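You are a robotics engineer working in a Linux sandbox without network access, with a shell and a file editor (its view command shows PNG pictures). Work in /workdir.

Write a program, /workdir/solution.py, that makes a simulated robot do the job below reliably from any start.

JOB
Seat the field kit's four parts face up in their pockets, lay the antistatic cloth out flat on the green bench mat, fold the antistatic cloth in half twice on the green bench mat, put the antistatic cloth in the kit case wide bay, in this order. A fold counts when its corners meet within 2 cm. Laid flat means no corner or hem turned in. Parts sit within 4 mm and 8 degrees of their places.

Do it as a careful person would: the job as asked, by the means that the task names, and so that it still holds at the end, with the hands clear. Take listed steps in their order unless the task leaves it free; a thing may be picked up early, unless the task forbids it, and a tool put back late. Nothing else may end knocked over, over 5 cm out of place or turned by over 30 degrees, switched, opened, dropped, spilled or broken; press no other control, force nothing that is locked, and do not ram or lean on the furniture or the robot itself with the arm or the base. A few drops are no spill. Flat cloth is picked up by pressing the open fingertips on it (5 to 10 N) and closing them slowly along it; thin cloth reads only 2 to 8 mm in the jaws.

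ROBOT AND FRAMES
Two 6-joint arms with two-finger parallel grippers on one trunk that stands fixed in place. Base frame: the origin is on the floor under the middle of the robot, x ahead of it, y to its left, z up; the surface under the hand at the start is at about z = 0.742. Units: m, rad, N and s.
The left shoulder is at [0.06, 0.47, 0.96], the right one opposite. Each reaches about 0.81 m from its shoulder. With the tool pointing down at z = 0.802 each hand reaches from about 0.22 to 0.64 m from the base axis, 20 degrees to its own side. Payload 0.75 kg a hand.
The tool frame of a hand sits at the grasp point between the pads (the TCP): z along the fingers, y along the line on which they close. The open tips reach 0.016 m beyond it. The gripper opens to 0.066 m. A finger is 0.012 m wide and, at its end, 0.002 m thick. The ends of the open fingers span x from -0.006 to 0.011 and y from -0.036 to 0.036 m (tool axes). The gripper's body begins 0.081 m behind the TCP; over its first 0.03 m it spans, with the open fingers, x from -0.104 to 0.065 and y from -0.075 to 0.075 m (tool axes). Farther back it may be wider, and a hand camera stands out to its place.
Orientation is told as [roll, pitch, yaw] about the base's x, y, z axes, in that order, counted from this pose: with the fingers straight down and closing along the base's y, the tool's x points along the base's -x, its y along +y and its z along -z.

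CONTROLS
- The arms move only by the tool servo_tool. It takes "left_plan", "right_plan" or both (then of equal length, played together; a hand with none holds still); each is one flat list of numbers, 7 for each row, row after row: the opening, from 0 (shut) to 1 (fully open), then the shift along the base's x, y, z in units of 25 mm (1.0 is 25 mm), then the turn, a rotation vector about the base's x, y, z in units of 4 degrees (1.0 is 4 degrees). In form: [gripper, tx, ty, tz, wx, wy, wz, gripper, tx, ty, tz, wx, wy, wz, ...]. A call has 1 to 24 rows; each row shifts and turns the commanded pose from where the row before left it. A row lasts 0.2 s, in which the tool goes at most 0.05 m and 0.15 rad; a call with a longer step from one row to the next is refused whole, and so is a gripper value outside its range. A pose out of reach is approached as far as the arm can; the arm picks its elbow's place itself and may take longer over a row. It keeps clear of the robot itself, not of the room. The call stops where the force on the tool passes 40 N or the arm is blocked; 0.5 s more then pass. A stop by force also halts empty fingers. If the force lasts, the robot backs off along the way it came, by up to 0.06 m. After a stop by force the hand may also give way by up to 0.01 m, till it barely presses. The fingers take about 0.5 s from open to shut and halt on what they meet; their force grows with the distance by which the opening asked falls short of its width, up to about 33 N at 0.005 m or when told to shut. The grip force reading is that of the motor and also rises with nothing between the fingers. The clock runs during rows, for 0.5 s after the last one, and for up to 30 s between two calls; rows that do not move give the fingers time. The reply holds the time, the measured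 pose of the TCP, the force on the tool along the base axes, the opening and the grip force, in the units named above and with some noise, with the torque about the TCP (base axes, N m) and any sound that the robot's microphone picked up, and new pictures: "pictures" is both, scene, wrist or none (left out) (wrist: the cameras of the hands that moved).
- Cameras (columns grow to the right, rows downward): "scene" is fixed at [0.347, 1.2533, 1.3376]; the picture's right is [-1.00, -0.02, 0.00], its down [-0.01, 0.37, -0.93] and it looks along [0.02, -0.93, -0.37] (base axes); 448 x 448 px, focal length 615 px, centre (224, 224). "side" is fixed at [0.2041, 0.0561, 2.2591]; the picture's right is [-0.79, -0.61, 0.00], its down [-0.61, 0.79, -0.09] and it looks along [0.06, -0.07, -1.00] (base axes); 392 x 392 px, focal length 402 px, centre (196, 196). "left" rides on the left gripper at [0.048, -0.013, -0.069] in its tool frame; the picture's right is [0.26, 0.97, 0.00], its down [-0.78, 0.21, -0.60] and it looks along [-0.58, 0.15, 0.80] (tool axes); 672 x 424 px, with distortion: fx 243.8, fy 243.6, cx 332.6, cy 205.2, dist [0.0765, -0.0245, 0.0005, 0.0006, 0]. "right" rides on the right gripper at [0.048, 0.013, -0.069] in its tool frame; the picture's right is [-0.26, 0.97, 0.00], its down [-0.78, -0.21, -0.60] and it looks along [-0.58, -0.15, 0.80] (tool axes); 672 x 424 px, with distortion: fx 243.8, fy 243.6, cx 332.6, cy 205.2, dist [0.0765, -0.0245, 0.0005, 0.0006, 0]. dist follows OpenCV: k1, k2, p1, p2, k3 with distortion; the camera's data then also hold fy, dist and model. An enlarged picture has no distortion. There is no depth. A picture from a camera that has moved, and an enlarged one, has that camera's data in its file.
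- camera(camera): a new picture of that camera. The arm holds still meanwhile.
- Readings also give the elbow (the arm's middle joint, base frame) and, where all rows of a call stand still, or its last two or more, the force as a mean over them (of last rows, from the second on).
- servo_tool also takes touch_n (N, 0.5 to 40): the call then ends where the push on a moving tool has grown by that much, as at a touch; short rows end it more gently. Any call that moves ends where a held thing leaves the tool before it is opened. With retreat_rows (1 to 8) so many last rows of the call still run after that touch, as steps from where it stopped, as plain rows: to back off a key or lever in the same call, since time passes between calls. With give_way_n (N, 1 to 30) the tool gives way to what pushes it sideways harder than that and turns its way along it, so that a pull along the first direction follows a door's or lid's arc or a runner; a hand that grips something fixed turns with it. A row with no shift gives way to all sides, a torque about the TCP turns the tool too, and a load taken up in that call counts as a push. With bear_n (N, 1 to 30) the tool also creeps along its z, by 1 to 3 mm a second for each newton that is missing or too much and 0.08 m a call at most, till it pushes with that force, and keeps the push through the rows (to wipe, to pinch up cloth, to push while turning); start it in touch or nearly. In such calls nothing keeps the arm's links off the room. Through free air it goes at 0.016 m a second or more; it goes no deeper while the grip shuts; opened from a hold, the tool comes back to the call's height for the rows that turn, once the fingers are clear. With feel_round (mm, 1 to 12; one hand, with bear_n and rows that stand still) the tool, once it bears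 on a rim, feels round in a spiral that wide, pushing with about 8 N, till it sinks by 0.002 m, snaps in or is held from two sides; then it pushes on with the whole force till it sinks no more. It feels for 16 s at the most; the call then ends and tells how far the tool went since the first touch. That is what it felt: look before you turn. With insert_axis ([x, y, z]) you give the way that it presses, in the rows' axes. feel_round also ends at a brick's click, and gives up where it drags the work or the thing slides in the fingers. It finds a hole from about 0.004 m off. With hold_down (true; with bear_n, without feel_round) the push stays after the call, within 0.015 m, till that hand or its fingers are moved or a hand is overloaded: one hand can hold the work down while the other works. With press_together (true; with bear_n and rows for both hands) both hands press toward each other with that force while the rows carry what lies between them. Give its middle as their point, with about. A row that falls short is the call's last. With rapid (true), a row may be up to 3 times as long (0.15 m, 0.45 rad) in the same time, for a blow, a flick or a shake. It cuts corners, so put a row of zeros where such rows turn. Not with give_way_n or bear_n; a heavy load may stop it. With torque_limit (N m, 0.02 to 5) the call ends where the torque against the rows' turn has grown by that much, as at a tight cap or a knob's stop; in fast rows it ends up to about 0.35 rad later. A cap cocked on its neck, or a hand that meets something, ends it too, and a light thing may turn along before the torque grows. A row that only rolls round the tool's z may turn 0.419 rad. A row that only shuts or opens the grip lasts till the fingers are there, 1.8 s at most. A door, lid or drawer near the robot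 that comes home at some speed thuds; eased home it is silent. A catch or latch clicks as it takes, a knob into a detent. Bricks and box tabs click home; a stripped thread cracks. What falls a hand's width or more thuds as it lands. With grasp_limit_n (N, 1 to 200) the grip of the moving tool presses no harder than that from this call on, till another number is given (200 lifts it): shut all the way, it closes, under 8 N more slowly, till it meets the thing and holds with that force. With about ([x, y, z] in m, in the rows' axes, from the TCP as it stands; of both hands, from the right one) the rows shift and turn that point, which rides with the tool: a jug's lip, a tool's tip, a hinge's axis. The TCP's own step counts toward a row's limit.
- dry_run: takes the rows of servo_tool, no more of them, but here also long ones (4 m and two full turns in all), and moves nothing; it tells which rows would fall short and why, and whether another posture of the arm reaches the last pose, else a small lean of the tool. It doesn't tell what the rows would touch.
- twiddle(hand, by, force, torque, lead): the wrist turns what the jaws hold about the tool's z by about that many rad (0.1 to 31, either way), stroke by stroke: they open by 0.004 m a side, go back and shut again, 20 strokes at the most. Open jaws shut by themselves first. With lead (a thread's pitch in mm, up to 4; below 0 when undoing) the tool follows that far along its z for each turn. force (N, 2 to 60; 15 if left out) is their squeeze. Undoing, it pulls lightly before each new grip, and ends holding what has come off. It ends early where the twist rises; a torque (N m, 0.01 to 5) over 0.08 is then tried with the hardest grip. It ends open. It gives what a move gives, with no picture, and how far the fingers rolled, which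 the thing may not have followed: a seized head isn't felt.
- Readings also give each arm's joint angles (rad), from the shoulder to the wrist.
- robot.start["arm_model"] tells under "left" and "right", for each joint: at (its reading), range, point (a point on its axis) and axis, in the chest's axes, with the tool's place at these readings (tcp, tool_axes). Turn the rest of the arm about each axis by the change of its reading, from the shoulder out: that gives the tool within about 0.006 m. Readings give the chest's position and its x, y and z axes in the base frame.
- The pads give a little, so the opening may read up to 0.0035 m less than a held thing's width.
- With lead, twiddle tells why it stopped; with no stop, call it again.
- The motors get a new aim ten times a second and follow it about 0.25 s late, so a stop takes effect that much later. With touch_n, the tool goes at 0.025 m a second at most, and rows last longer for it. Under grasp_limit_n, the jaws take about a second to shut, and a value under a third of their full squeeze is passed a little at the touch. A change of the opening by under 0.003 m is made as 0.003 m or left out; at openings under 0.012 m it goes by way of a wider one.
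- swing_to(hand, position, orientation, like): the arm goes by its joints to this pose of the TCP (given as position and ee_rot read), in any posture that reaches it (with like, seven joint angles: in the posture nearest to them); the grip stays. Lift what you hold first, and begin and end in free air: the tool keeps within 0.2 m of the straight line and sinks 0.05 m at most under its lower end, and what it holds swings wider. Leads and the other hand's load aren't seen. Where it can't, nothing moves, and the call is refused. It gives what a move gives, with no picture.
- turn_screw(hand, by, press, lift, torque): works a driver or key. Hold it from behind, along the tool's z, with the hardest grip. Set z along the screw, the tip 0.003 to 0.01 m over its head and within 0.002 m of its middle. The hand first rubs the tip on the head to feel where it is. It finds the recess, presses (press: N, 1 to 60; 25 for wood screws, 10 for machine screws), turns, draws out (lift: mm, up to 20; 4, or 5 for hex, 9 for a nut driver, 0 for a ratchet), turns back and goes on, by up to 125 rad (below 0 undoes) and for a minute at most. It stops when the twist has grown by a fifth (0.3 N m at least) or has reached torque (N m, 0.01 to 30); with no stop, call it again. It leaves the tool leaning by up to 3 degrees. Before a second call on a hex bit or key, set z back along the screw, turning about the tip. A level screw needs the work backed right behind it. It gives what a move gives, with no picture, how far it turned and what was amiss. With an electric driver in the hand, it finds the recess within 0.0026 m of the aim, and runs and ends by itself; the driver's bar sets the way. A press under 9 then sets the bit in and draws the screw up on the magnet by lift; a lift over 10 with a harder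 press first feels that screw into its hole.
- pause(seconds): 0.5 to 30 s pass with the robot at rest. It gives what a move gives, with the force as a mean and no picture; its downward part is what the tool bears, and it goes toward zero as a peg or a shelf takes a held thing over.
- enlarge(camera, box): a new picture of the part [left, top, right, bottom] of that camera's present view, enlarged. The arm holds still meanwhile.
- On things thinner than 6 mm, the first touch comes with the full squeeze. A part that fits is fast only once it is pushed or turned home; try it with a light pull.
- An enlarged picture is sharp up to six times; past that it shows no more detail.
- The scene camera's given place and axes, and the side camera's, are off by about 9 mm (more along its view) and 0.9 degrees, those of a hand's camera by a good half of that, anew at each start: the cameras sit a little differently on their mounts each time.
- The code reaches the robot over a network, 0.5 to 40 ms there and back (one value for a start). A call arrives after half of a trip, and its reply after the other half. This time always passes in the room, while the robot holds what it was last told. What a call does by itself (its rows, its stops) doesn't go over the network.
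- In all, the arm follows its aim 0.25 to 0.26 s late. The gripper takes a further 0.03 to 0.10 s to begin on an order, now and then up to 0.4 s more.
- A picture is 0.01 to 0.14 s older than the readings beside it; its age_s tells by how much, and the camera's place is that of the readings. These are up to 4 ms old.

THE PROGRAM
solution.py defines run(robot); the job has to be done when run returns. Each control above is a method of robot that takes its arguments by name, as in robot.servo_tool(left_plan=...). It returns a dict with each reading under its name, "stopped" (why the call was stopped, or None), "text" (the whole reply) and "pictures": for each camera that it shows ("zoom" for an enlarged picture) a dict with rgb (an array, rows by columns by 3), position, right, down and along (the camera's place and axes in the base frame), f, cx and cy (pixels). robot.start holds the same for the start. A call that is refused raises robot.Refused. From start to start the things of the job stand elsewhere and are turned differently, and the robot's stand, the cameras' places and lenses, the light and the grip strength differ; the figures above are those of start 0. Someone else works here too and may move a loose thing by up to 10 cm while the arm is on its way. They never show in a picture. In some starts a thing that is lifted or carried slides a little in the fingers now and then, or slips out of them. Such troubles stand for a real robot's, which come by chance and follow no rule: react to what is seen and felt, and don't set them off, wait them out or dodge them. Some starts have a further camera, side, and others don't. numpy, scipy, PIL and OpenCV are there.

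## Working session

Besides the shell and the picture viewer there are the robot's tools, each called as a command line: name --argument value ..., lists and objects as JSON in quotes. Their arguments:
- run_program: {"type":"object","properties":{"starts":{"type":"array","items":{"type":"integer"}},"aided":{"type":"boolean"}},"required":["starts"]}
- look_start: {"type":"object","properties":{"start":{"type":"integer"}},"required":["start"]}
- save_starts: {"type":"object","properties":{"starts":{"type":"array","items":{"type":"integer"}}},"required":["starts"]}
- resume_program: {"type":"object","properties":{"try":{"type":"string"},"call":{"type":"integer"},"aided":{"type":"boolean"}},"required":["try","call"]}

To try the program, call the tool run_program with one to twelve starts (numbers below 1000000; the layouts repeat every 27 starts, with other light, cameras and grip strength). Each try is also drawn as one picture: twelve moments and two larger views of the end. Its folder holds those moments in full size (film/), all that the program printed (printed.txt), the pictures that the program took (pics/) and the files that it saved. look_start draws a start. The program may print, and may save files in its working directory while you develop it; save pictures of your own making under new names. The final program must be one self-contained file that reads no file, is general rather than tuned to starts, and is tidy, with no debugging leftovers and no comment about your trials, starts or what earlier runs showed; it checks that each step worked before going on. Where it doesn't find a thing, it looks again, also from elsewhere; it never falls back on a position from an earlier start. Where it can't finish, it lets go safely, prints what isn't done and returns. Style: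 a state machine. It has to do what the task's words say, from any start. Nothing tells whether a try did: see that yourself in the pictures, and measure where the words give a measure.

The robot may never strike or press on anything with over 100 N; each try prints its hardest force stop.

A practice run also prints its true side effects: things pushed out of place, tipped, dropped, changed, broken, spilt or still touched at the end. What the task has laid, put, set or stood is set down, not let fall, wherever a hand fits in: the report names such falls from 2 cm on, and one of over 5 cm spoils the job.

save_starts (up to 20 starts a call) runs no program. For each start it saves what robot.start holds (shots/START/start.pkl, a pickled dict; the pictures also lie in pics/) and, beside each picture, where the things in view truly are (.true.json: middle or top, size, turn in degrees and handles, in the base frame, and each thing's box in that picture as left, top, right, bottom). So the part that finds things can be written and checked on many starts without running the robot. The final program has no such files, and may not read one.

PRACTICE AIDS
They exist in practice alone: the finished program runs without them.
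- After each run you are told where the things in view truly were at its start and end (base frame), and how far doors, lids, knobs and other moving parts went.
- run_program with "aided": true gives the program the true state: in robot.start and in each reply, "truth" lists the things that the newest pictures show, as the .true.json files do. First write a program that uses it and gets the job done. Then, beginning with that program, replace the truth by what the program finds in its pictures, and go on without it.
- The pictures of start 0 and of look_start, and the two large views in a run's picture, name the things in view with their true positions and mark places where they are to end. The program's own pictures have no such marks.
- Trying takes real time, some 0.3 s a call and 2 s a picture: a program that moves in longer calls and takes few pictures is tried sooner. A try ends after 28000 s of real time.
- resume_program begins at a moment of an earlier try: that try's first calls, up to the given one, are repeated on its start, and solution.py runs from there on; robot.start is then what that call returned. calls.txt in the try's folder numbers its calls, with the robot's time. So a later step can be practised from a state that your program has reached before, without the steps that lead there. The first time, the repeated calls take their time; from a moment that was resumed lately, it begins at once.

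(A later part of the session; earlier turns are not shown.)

```bash
cd /workdir && cat src/60_flatten.py src/dev_log.py src/dev_draw.py g1m.py b.sh mm.py
```

```text
# ---------------------------------------------------------------- laying the cloth flat

def tip_pinches(tip, bite=0.028):
    return [Pinch(tip.point, tip.inward, bite), Pinch(tip.point, tip.inward, bite + 0.014)]


def top_layer_pinches(tip):
    return [Pinch(tip.point, tip.inward, 0.04 + inset, -inset) for inset in (0.004, 0.012, 0.02)]


def edge_pinches(shape, index, bites=(0.02, 0.028, 0.038)):
    return [Pinch(*shape.edge(index), bite) for bite in bites]


def assign_hands(rig, mat, one, other):
    """Which hand takes which list of pinches, or None if neither way works."""
    for left, right in sorted([(one, other), (other, one)], key=lambda pair: pair[1][0].edge[1] - pair[0][0].edge[1]):
        if (abs(wrap(heading(left[0].edge - right[0].edge) - np.pi / 2)) < 1.7
                and plan_pinches(rig, {rig.left: left[0], rig.right: right[0]}, mat.level)):
            return {rig.left: left, rig.right: right}
    return None


def hem_holds(rig, mat, shape, luck):
    """Two-handed holds on the straight edges that leave a square corner, the most promising first."""
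    holds = []
    for tip, sense in itertools.product([tip for tip in shape.tips if tip.square], (1, -1)):
        last, end = shape.straight_from(tip, sense)
        length, bow = distance(tip.point, shape.point(last)), shape.bow(tip.index, last)
        if not 0.23 < length < 0.37:
            continue
        whole = bool(end and end.square and length > 0.31)
        inset = sense * (14 if whole else 10)
        hands = assign_hands(rig, mat, edge_pinches(shape, tip.index + inset),
                             tip_pinches(end) if end and end.angle < 1.3 else edge_pinches(shape, last - inset))
        if hands:
            skew = abs(wrap(heading(tip.point - shape.point(last)) - np.pi / 2, np.pi))
            holds.append((min(length, 0.335) + 0.04 * whole - bow - 0.04 * skew + luck.normal(0, 0.005), hands, whole and skew < 0.5))
    return [hold[1:] for hold in sorted(holds, key=lambda hold: -hold[0])]


def diagonal_hold(rig, mat, shape):
    """For cloth drawn out long: its leading end, and a hem a little way from the trailing corner."""
    if shape.length < 0.37 or len(shape.tips) < 2:
        return None
    ends = max(itertools.combinations(shape.tips, 2), key=lambda pair: distance(pair[0].point, pair[1].point))
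    trailing, leading = sorted(ends, key=lambda tip: tip.point[1])
    if not 1.0 < trailing.angle < 2.0:
        return None
    steps = max((shape.straight_from(trailing, sense)[0] - trailing.index for sense in (1, -1)), key=abs)
    index = trailing.index + np.sign(steps) * int(np.clip(abs(steps) - 3, 16, 40))
    return assign_hands(rig, mat, tip_pinches(leading), edge_pinches(shape, index))


def draw_out(rig, mat, shape, luck):
    """Lifts the cloth by one corner and draws it out over the mat, so that another corner trails."""
    arm = rig.right
    drawn = shape.centre[1] > mat.right
    tips = sorted(shape.tips, key=lambda tip: tip.angle - 6 * distance(tip.point, shape.centre)
                  + 8 * tip.point[1] * drawn + luck.normal(0, 0.25))
    tips += [Tip(index, *shape.edge(index), np.pi) for index in luck.integers(len(shape.points), size=12)]
    tip = next((tip for tip in tips if tip.point[1] > mat.right - 0.24 and tip_pinches(tip)[0].plan(arm, mat.level)), None)
    if tip is None:
        raise Trouble("the cloth is out of reach")
    if not take_up(rig, mat.level, {arm: tip_pinches(tip) + top_layer_pinches(tip)[1:2]}):
        return shape.centre
    start, first_yaw = arm.pose()[0][:2], arm.yaw
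    yaw = 0.5 + wrap(first_yaw + np.pi / 2 - heading(tip.inward) - 0.5, np.pi)
    top, end = mat.centre + [-0.09, -0.36], mat.centre + [-0.09, 0.18]

    def through(stations):
        return {arm: [within_reach(arm, at(point, mat.level + height), turned, mat.level) for point, height, turned in stations]}
    stop = rig.move(through([(start, 0.15, first_yaw), ((start + top) / 2, 0.33, (first_yaw + yaw) / 2), (top, 0.46, yaw)]), 0.2)
    stop = stop or rig.grip({arm: 0}, 3) or rig.move(through(
        [(top + (end - top) * 0.87 * share, 0.45 - 0.41 * share, yaw) for share in (0.25, 0.5, 0.75, 1)] + [(end, 0.012, yaw)]), 0.15)
    if stop:
        raise Trouble("drawing the cloth out: " + stop)
    let_go(rig, [arm], (0, 1))
    return mat.centre + [-0.09, -0.05]


def hang(pair, centre, height):
    """Lifts the cloth clear of the bench and brings it square to the robot above the given point."""
    pair.carry([(pair.centre + (centre - pair.centre) * share, min(level, height), pair.angle + (np.pi / 2 - pair.angle) * share)
                for share, level in ((0.05, 0.13), (0.3, 0.25), (0.65, height), (1, height))], 0.17)
    pair.rig.grip({arm: 0 for arm in pair.rig.arms}, 3)


def lay_out(rig, mat, hands, depth, backwards=False):
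    """Hangs the cloth from both hands and lays it down, drawing it smooth. Tells whether it was taken up."""
    held = take_up(rig, mat.level, hands)
    if not held:
        return False
    pair = Pair(rig, mat.level, held)
    inset = float(np.clip((CLOTH_SIDE - pair.span) / 2, 0.015, 0.045))
    y = mat.left - (0.025 if backwards else 0.015) - inset - pair.span / 2
    first, last = (mat.near + depth + 0.06, mat.near + 0.04) if backwards else (mat.near - 0.02, mat.near + depth + 0.005)
    hang(pair, np.array([first, y]), depth + 0.05)
    pair.carry([(np.array([first + (last - first) * share, y]), height, np.pi / 2) for share, height in
                ((0, depth + 0.01), (0.3, depth * 0.72), (0.6, depth * 0.38), (0.88, 0.04), (1, 0.012))], 0.12)
    let_go(rig, rig.arms, (np.sign(last - first), 0))
    return True


def lies_flat(shape, mat):
    corners = shape.corners()
    sides = np.linalg.norm(corners - np.roll(corners, 1, 0), axis=1)
    missing = max(np.linalg.norm(shape.points - corner, axis=1).min() for corner in corners)
    overhang = (abs(mat.to_local(corners)) - MAT_HALF).max()
    log('flat?', shape.cover, sides, missing, overhang)
    return shape.cover > 0.96 and sides.min() > CLOTH_SIDE - 0.014 and missing < 0.013 and overhang < 0.004


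class Spreader:
    """Chooses and does the next move that opens the cloth further."""

    def __init__(self, rig, mat):
        self.rig, self.mat, self.luck = rig, mat, np.random.default_rng(0)
        self.best, self.idle, self.backwards = 0.0, 0, False

    def step(self, shape):
        """Returns where the cloth should lie afterwards."""
        rig, mat = self.rig, self.mat
        self.idle = 0 if shape.cover > min(self.best + 0.04, 0.8) else self.idle + 1
        self.best = max(self.best, shape.cover)
        holds = hem_holds(rig, mat, shape, self.luck) if shape.cover > 0.38 else []
        diagonal = None if holds else diagonal_hold(rig, mat, shape)
        if self.idle > 3 or not (holds or diagonal):
            self.best, self.idle = (0.0, 0) if self.idle > 3 else (self.best, self.idle)
            tag('drag')  # dev
            return draw_out(rig, mat, shape, self.luck)
        hands, clean = holds[0] if holds else (diagonal, False)
        self.backwards = clean and shape.cover > 0.88 and not self.backwards
        tag('back' if self.backwards else 'hem' if holds else 'kite')  # dev
        laid = lay_out(rig, mat, hands, CLOTH_SIDE - 0.02 if holds else 0.28, self.backwards)
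        return mat.centre + [-0.05, 0] if laid else shape.centre


import pickle, time
class Logged:
    def __init__(s,robot):
        s.robot=robot; s.start=robot.start; s.Refused=robot.Refused; s.log=[('start',{},robot.start,None)]; s.truth={}; s.f=open('log.txt','w'); s.upd(robot.start); s.t=0; s.t0=time.time()
    def upd(s,r):
        for t in r.get('truth',[]) or []: s.truth[t['name']]=t
    def __getattr__(s,name):
        def f(**kw):
            r=getattr(s.robot,name)(**kw); s.upd(r); s.t=r.get('time',s.t)
            s.log.append((name,kw,r,None))
            if r['stopped'] and 'as much as was asked' not in r['stopped']: s.say('STOP',r['stopped'][:200])
            return r
        return f
    def say(s,*a):
        with np.printoptions(precision=4,suppress=True,linewidth=200): print(len(s.log)-1,'t%.0f'%s.t,*[round(x,4) if isinstance(x,float) else x for x in a],file=s.f,flush=True)
    def save(s,extra=None):
        s.say('real',time.time()-s.t0)
        out=[]
        for n,kw,r,_ in s.log:
            r=dict(r); r['pictures']={c:dict(p,rgb=cv2.imencode('.jpg',p['rgb'],[1,97,cv2.IMWRITE_JPEG_SAMPLING_FACTOR,cv2.IMWRITE_JPEG_SAMPLING_FACTOR_444])[1]) for c,p in (r.get('pictures') or {}).items()}; out.append((n,kw,r))
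        pickle.dump((out,extra),open('log.pkl','wb'))


class W: k=0; tag='heap'; robot=None
def log(*a): W.robot.say(*a)
def tag(t): W.tag=t
def K(): return (np.array(W.robot.truth['antistatic cloth']['own_corners'])*1e3-[0,0,742]).round().astype(int).tolist() if 'antistatic cloth' in W.robot.truth else None
def spread():
    if not K(): return None
    k=np.array(K(),float); d=np.linalg.norm(k[:,None]-k,axis=-1); return np.sort(d[np.triu_indices(4,1)]).round().astype(int).tolist()
def charted(chart,rgb,mat): W.ch,W.im,W.mat=chart,np.clip(rgb,0,255).astype(np.uint8),mat
def seen(rig,sh):
    t=W.robot.truth.get('antistatic cloth'); W.title=W.tag+(' %.2f'%sh.cover if sh else '')
    if t:
        for p in t['own_corners']: cv2.circle(W.im,tuple(W.ch.cells(p).round().astype(int).tolist()),3,(0,0,255),-1)
        W.title+=' %.2f'%t['lies_open']
    if sh: log('SEEN',W.k+1,W.title,K(),[(round(np.degrees(t.angle))) for t in sh.tips])
    W.k+=1; draw()
def draw(marks=()):
    if not hasattr(W,'title'): return
    for p,line,o in marks:
        n=direction(line+np.pi/2)*o/2; cv2.line(W.im,*[tuple(W.ch.cells(q).round().astype(int).tolist()) for q in (p-n,p+n)],(255,255,0),2)
    y0=int(W.ch.cells([0,W.mat.centre[1]-0.5])[0]); im=W.im[20:380,max(y0,0):y0+510][::-1,::-1].copy(); cv2.putText(im,W.title,(5,28),0,1.0,(255,0,0),2)
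    cv2.imwrite('m%02d.png'%W.k,im[:,:,::-1])
def zoom(rig,a,p,size):
    v=rig.look(a); px=v.pixels(at(p,0.745)); r=size/2*243/np.linalg.norm(at(p,0.745)-v.position)
    rig.robot.enlarge(camera=a.name,box=[int(max(px[0]-r*1.58,0)),int(max(px[1]-r,0)),int(min(px[0]+r*1.58,671)),int(min(px[1]+r,423))])
def scene_zoom(rig,p,size):
    pic=rig.robot.start['pictures']['scene']; ax=np.array([pic['right'],pic['down'],pic['along']]); l=ax@(p-np.array(pic['position'])); c=l[:2]/l[2]*pic['f']+[pic['cx'],pic['cy']]; r=size/2*pic['f']/l[2]
    rig.robot.enlarge(camera='scene',box=[int(max(c[0]-r,0)),int(max(c[1]-r,0)),int(min(c[0]+r,447)),int(min(c[1]+r,447))])
def saved(rig,mat): W.robot.save(dict({a.name:(a.offsets,a.mount,a.gains,a.fingers) for a in rig.arms},mat=None if mat is None else [*mat.numbers(),mat.level]))
def run(robot):
    W.robot=robot=Logged(robot); rig=Rig(robot); mat=None
    try:
        mat=survey(rig); log('mat',mat.numbers(),mat.level); guess=mat.centre+[-0.03,-0.35]; sp=Spreader(rig,mat); hist=[]
        for k in range(10):
            sh=see_cloth(rig,mat,guess); hist.append(W.title)
            if sh.cover>0.8 and lies_flat(sh,mat): hist.append('FLAT'); break
            try: guess=sp.step(sh)
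            except Trouble as e: log('TROUBLE',e); hist.append('TROUBLE'); let_go(rig,rig.arms)
        print(robot.t,' | '.join(hist))
    finally: saved(rig,mat)
cat src/[1-8]*.py src/dev_log.py src/dev_draw.py $@ > solution.py && python -m py_compile solution.py
import sys,glob,cv2,numpy as np
# usage: run-prefix scale starts... -> v/a.png rows = starts
run,sc=sys.argv[1],float(sys.argv[2]); rows=[]
for s in sys.argv[3:]:
    s,_,rng=s.partition(':'); fs=sorted(glob.glob(f'runs/{run}_start{s}/m*.png'))
    if rng: a,b=rng.split('-'); fs=fs[int(a):int(b) if b else None]
    ims=[cv2.resize(cv2.imread(f)[:,:int(__import__("os").environ.get("WW",999))],None,fx=sc,fy=sc,interpolation=cv2.INTER_AREA) for f in fs]
    h=max(i.shape[0] for i in ims); r=np.hstack([cv2.copyMakeBorder(i,0,h-i.shape[0]+2,0,2,0) for i in ims]); cv2.putText(r,s,(3,h-5),0,0.6,(255,255,255),2); rows.append(r)
w=max(r.shape[1] for r in rows); cv2.imwrite('v/a.png',np.vstack([cv2.copyMakeBorder(r,0,0,0,w-r.shape[1],0) for r in rows]))
```

run_program --starts '[0,1,2,3,6,9,10,16]' --aided true

```text
start 0: the program ran to its end; ended at 466 s after 374 calls; force stops 10, the hardest at 40 N; side effects: none; picture: runs/028_start0/film.png
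truly, at the start (base frame, m): strap tester middle [0.325, 0.189, 0.757], turned -122.0 degrees; earthing block middle [0.408, 0.454, 0.759], turned 27.0 degrees; fuse pack middle [0.279, 0.435, 0.757], turned 113.0 degrees; cord reel middle [0.311, 0.295, 0.756], turned -133.0 degrees; antistatic cloth middle [0.436, -0.445, 0.758], its own corners [[0.333, -0.471, 0.741], [0.387, -0.389, 0.741], [0.523, -0.493, 0.741], [0.456, -0.532, 0.767]], 24% lying open; green bench mat top [0.5, -0.09, 0.742], turned -90.0 degrees; kit case wide bay top [0.565, 0.272, 0.744], turned -90.0 degrees; kit case middle [0.528, 0.272, 0.753], turned -180.0 degrees
truly, at the end (base frame, m): strap tester middle [0.325, 0.189, 0.757], turned -122.0 degrees; earthing block middle [0.408, 0.454, 0.759], turned 27.0 degrees; fuse pack middle [0.279, 0.435, 0.757], turned 113.0 degrees; cord reel middle [0.311, 0.295, 0.756], turned -133.0 degrees; antistatic cloth middle [0.469, -0.055, 0.744], its own corners [[0.632, 0.125, 0.746], [0.312, 0.092, 0.743], [0.301, -0.231, 0.744], [0.624, -0.202, 0.757]], 98% lying open; green bench mat top [0.5, -0.09, 0.742], turned -90.0 degrees; kit case wide bay top [0.565, 0.272, 0.744], turned -90.0 degrees; kit case middle [0.528, 0.272, 0.753], turned -180.0 degrees
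466.5 heap 0.24 0.24 | drag 0.42 0.46 | kite 0.48 0.49 | kite 0.49 0.51 | hem 0.93 0.95 | back 0.87 0.90 | hem 0.97 0.99 | back 0.94 0.97 | hem 0.92 0.99 | hem 0.94 0.96

start 1: the program ran to its end; ended at 465 s after 369 calls; force stops 12, the hardest at 40 N; side effects: none; picture: runs/028_start1/film.png
truly, at the start (base frame, m): strap tester middle [0.32, 0.3, 0.757], turned -81.0 degrees; earthing block middle [0.301, 0.394, 0.759], turned -101.0 degrees; fuse pack middle [0.426, 0.458, 0.757], turned -155.0 degrees; cord reel middle [0.305, 0.181, 0.756], turned -57.0 degrees; antistatic cloth middle [0.409, -0.445, 0.758], its own corners [[0.301, -0.461, 0.741], [0.378, -0.381, 0.741], [0.504, -0.503, 0.741], [0.391, -0.55, 0.741]], 28% lying open; green bench mat top [0.5, -0.09, 0.742], turned -90.0 degrees; kit case wide bay top [0.565, 0.272, 0.744], turned -90.0 degrees; kit case middle [0.528, 0.272, 0.753], turned -180.0 degrees
truly, at the end (base frame, m): strap tester middle [0.32, 0.3, 0.757], turned -81.0 degrees; earthing block middle [0.301, 0.394, 0.759], turned -101.0 degrees; fuse pack middle [0.426, 0.458, 0.757], turned -155.0 degrees; cord reel middle [0.305, 0.181, 0.756], turned -57.0 degrees; antistatic cloth middle [0.446, -0.064, 0.744], its own corners [[0.283, -0.241, 0.743], [0.27, 0.098, 0.743], [0.614, 0.103, 0.747], [0.625, -0.22, 0.752]], 98% lying open; green bench mat top [0.5, -0.09, 0.742], turned -90.0 degrees; kit case wide bay top [0.565, 0.272, 0.744], turned -90.0 degrees; kit case middle [0.528, 0.272, 0.753], turned -180.0 degrees; reject bin middle [0.825, 0.43, 0.79], turned -93.0 degrees
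464.5 heap 0.28 0.28 | drag 0.36 0.38 | kite 0.59 0.60 | hem 0.89 0.90 | back 0.98 0.99 | hem 0.87 0.93 | hem 0.88 0.96 | hem 0.88 0.96 | hem 0.88 0.90 | hem 0.87 0.95

start 2: the program ran to its end; ended at 477 s after 381 calls; force stops 1, the hardest at 40 N; side effects: none; picture: runs/028_start2/film.png
truly, at the start (base frame, m): strap tester middle [0.313, 0.196, 0.757], turned -91.0 degrees; earthing block middle [0.319, 0.262, 0.759], turned -102.0 degrees; fuse pack middle [0.322, 0.364, 0.757], turned -17.0 degrees; cord reel middle [0.324, 0.123, 0.756], turned -177.0 degrees; antistatic cloth middle [0.459, -0.562, 0.759], its own corners [[0.342, -0.554, 0.741], [0.458, -0.497, 0.741], [0.519, -0.65, 0.741], [0.407, -0.664, 0.741]], 28% lying open; green bench mat top [0.501, -0.14, 0.742], turned -90.0 degrees; kit case wide bay top [0.565, 0.222, 0.744], turned -90.0 degrees; kit case middle [0.528, 0.222, 0.753], turned -180.0 degrees
truly, at the end (base frame, m): strap tester middle [0.313, 0.196, 0.757], turned -91.0 degrees; earthing block middle [0.319, 0.262, 0.759], turned -102.0 degrees; fuse pack middle [0.322, 0.364, 0.757], turned -17.0 degrees; cord reel middle [0.324, 0.123, 0.756], turned -177.0 degrees; antistatic cloth middle [0.518, -0.23, 0.757], its own corners [[0.592, -0.36, 0.773], [0.701, -0.203, 0.753], [0.545, -0.182, 0.743], [0.29, -0.248, 0.743]], 48% lying open; green bench mat top [0.501, -0.14, 0.742], turned -90.0 degrees; kit case wide bay top [0.565, 0.222, 0.744], turned -90.0 degrees; kit case middle [0.528, 0.222, 0.753], turned -180.0 degrees
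truly, parts that move: shipping carton right bottom flap turns from 90 (shut) to 0 (open) degrees: -0 at the start, -0 to -0 on the way, -0 at the end; shipping carton back bottom flap turns from 90 (shut) to 0 (open) degrees: 0 at the start, 0 to 0 on the way, 0 at the end; shipping carton right wall turns from 90 (shut) to 0 (open) degrees: 2 at the start, 2 to 2 on the way, 2 at the end
477.3 heap 0.28 0.28 | drag 0.41 0.43 | hem 0.49 0.51 | kite 0.33 0.34 | kite 0.30 0.31 | kite 0.29 0.30 | kite 0.49 0.50 | drag 0.34 0.35 | kite 0.54 0.54 | hem 0.95 0.95

start 3: the program ran to its end; ended at 348 s after 291 calls; force stops 8, the hardest at 40 N; side effects: none; picture: runs/028_start3/film.png
truly, at the start (base frame, m): strap tester middle [0.332, 0.181, 0.757], turned -105.0 degrees; earthing block middle [0.329, 0.248, 0.759], turned -81.0 degrees; fuse pack middle [0.368, 0.352, 0.757], turned 118.0 degrees; cord reel middle [0.264, 0.06, 0.756], turned -126.0 degrees; antistatic cloth middle [0.443, -0.589, 0.759], its own corners [[0.342, -0.54, 0.741], [0.464, -0.523, 0.741], [0.484, -0.696, 0.741], [0.372, -0.681, 0.741]], 25% lying open; green bench mat top [0.501, -0.19, 0.742], turned -90.0 degrees; kit case wide bay top [0.565, 0.172, 0.744], turned -90.0 degrees; kit case middle [0.528, 0.172, 0.753], turned -180.0 degrees
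truly, at the end (base frame, m): strap tester middle [0.332, 0.181, 0.757], turned -105.0 degrees; earthing block middle [0.329, 0.248, 0.759], turned -81.0 degrees; fuse pack middle [0.368, 0.352, 0.757], turned 118.0 degrees; cord reel middle [0.264, 0.06, 0.756], turned -126.0 degrees; antistatic cloth middle [0.453, -0.144, 0.743], its own corners [[0.63, -0.312, 0.745], [0.288, -0.318, 0.749], [0.281, 0.025, 0.743], [0.603, 0.01, 0.767]], 97% lying open; green bench mat top [0.501, -0.19, 0.742], turned -90.0 degrees; kit case wide bay top [0.559, 0.176, 0.744], turned -90.0 degrees
truly, parts that move: shipping carton right bottom flap turns from 90 (shut) to 0 (open) degrees: -0 at the start, -0 to -0 on the way, -0 at the end; shipping carton back bottom flap turns from 90 (shut) to 0 (open) degrees: 0 at the start, 0 to 0 on the way, 0 at the end; shipping carton right wall turns from 90 (shut) to 0 (open) degrees: 2 at the start, 2 to 2 on the way, 2 at the end; shipping carton back wall turns from 90 (shut) to 0 (open) degrees: 178 at the start, 178 to 178 on the way, 178 at the end
348.4 heap 0.24 0.25 | drag 0.35 0.37 | drag 0.53 0.56 | hem 0.83 0.97 | hem 0.81 0.96 | hem 0.95 0.97 | back 0.95 0.96 | hem 0.96 0.97 | FLAT

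start 6: the program ran to its end; ended at 306 s after 242 calls; force stops 0; side effects: none; picture: runs/028_start6/film.png
truly, at the start (base frame, m): strap tester middle [0.332, 0.243, 0.757], turned -79.0 degrees; earthing block middle [0.342, 0.456, 0.759], turned -86.0 degrees; fuse pack middle [0.33, 0.336, 0.757], turned 78.0 degrees; cord reel middle [0.292, 0.161, 0.756], turned -112.0 degrees; antistatic cloth middle [0.527, -0.446, 0.757], its own corners [[0.412, -0.397, 0.741], [0.543, -0.384, 0.741], [0.57, -0.532, 0.741], [0.463, -0.55, 0.743]], 29% lying open; green bench mat top [0.5, -0.09, 0.742], turned -90.0 degrees; kit case wide bay top [0.565, 0.272, 0.744], turned -90.0 degrees; kit case middle [0.528, 0.272, 0.753], turned -180.0 degrees
truly, at the end (base frame, m): strap tester middle [0.332, 0.243, 0.757], turned -79.0 degrees; earthing block middle [0.342, 0.456, 0.759], turned -86.0 degrees; fuse pack middle [0.33, 0.336, 0.757], turned 78.0 degrees; cord reel middle [0.292, 0.161, 0.756], turned -112.0 degrees; antistatic cloth middle [0.464, -0.061, 0.743], its own corners [[0.621, -0.226, 0.757], [0.625, 0.09, 0.743], [0.289, 0.107, 0.743], [0.296, -0.239, 0.743]], 99% lying open; green bench mat top [0.5, -0.09, 0.742], turned -90.0 degrees; kit case wide bay top [0.565, 0.272, 0.744], turned -90.0 degrees
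306.0 heap 0.28 0.29 | drag 0.41 0.43 | hem 0.79 0.80 | hem 0.79 0.81 | hem 0.96 0.98 | back 0.88 0.89 | hem 0.97 0.99 | FLAT

start 9: the program ran to its end; ended at 464 s after 383 calls; force stops 9, the hardest at 40 N; side effects: none; picture: runs/028_start9/film.png
truly, at the start (base frame, m): strap tester middle [0.321, 0.417, 0.757], turned 47.0 degrees; earthing block middle [0.328, 0.279, 0.759], turned -89.0 degrees; fuse pack middle [0.3, 0.185, 0.757], turned 32.0 degrees; cord reel middle [0.316, 0.122, 0.756], turned -90.0 degrees; antistatic cloth middle [0.504, -0.512, 0.76], its own corners [[0.387, -0.538, 0.741], [0.475, -0.454, 0.741], [0.59, -0.57, 0.741], [0.527, -0.661, 0.741]], 30% lying open; green bench mat top [0.5, -0.14, 0.742], turned -90.0 degrees; kit case wide bay top [0.565, 0.222, 0.744], turned -90.0 degrees; kit case middle [0.528, 0.222, 0.753], turned -180.0 degrees
truly, at the end (base frame, m): strap tester middle [0.321, 0.417, 0.757], turned 47.0 degrees; earthing block middle [0.328, 0.279, 0.759], turned -89.0 degrees; fuse pack middle [0.3, 0.185, 0.757], turned 32.0 degrees; cord reel middle [0.316, 0.122, 0.756], turned -90.0 degrees; antistatic cloth middle [0.443, -0.082, 0.743], its own corners [[0.616, -0.256, 0.744], [0.592, 0.058, 0.744], [0.273, 0.092, 0.741], [0.271, -0.246, 0.743]], 100% lying open; green bench mat top [0.5, -0.14, 0.742], turned -90.0 degrees; kit case wide bay top [0.565, 0.23, 0.744], turned -90.0 degrees; kit case middle [0.529, 0.23, 0.753], turned -180.0 degrees; reject bin middle [0.825, 0.38, 0.79], turned -93.0 degrees
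truly, parts that move: shipping carton right bottom flap turns from 90 (shut) to 0 (open) degrees: -0 at the start, -0 to -0 on the way, -0 at the end; shipping carton back bottom flap turns from 90 (shut) to 0 (open) degrees: 0 at the start, 0 to 0 on the way, 0 at the end; shipping carton right wall turns from 90 (shut) to 0 (open) degrees: 2 at the start, 2 to 2 on the way, 2 at the end
464.0 heap 0.29 0.30 | drag 0.43 0.45 | hem 0.45 0.46 | kite 0.37 0.38 | kite 0.35 0.37 | kite 0.36 0.37 | drag 0.42 0.45 | kite 0.40 0.41 | hem 0.72 0.73 | kite 0.59 0.60

start 10: the program ran to its end; ended at 504 s after 412 calls; force stops 15, the hardest at 40 N; side effects: fk cloth is still touched; picture: runs/028_start10/film.png
truly, at the start (base frame, m): strap tester middle [0.31, 0.347, 0.757], turned 80.0 degrees; earthing block middle [0.334, 0.473, 0.759], turned 82.0 degrees; fuse pack middle [0.463, 0.44, 0.757], turned 136.0 degrees; cord reel middle [0.316, 0.174, 0.756], turned 153.0 degrees; antistatic cloth middle [0.469, -0.418, 0.756], its own corners [[0.344, -0.394, 0.741], [0.481, -0.368, 0.741], [0.533, -0.514, 0.741], [0.419, -0.506, 0.741]], 29% lying open; green bench mat top [0.5, -0.09, 0.742], turned -90.0 degrees; kit case wide bay top [0.565, 0.272, 0.744], turned -90.0 degrees; kit case middle [0.528, 0.272, 0.753], turned -180.0 degrees
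truly, at the end (base frame, m): strap tester middle [0.31, 0.347, 0.757], turned 80.0 degrees; earthing block middle [0.334, 0.473, 0.759], turned 82.0 degrees; fuse pack middle [0.463, 0.44, 0.757], turned 136.0 degrees; cord reel middle [0.316, 0.174, 0.756], turned 153.0 degrees; antistatic cloth middle [0.438, -0.039, 0.744], its own corners [[0.61, -0.201, 0.753], [0.272, -0.211, 0.754], [0.263, 0.128, 0.747], [0.56, 0.1, 0.743]], 97% lying open; green bench mat top [0.5, -0.09, 0.742], turned -90.0 degrees; kit case wide bay top [0.565, 0.272, 0.744], turned -90.0 degrees; kit case middle [0.528, 0.272, 0.753], turned -180.0 degrees; reject bin middle [0.825, 0.43, 0.79], turned -93.0 degrees
504.0 heap 0.28 0.29 | drag 0.28 0.30 | drag 0.37 0.40 | drag 0.43 0.46 | hem 0.74 0.75 | hem 0.73 0.75 | hem 0.70 0.79 | hem 0.92 0.93 | back 0.96 0.96 | hem 0.87 0.97

start 16: the program ran to its end; ended at 424 s after 382 calls; force stops 11, the hardest at 45 N; side effects: none; picture: runs/028_start16/film.png
truly, at the start (base frame, m): strap tester middle [0.347, 0.232, 0.757], turned -86.0 degrees; earthing block middle [0.361, 0.359, 0.759], turned -35.0 degrees; fuse pack middle [0.368, 0.448, 0.757], turned 132.0 degrees; cord reel middle [0.357, 0.157, 0.756], turned -164.0 degrees; antistatic cloth middle [0.479, -0.503, 0.758], its own corners [[0.369, -0.473, 0.741], [0.478, -0.444, 0.741], [0.548, -0.602, 0.741], [0.445, -0.567, 0.751]], 27% lying open; green bench mat top [0.551, -0.09, 0.742], turned -90.0 degrees; kit case wide bay top [0.615, 0.272, 0.744], turned -90.0 degrees; kit case middle [0.578, 0.272, 0.753], turned -180.0 degrees
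truly, at the end (base frame, m): strap tester middle [0.347, 0.232, 0.757], turned -86.0 degrees; earthing block middle [0.361, 0.359, 0.759], turned -35.0 degrees; fuse pack middle [0.368, 0.448, 0.757], turned 132.0 degrees; cord reel middle [0.357, 0.157, 0.756], turned -164.0 degrees; antistatic cloth middle [0.448, -0.047, 0.76], its own corners [[0.465, 0.087, 0.743], [0.296, -0.035, 0.741], [0.539, -0.059, 0.778], [0.524, -0.065, 0.743]], 25% lying open; green bench mat top [0.551, -0.09, 0.742], turned -90.0 degrees; kit case wide bay top [0.615, 0.272, 0.744], turned -90.0 degrees
423.7 heap 0.26 0.27 | drag 0.39 0.41 | TROUBLE | hem 0.41 0.43 | TROUBLE | hem 0.41 0.43 | TROUBLE | hem 0.31 0.34 | TROUBLE | kite 0.37 0.40 | drag 0.23 0.23 | drag 0.23 0.25 | drag 0.16 0.17 | TROUBLE | drag 0.22 0.23 | TROUBLE
```

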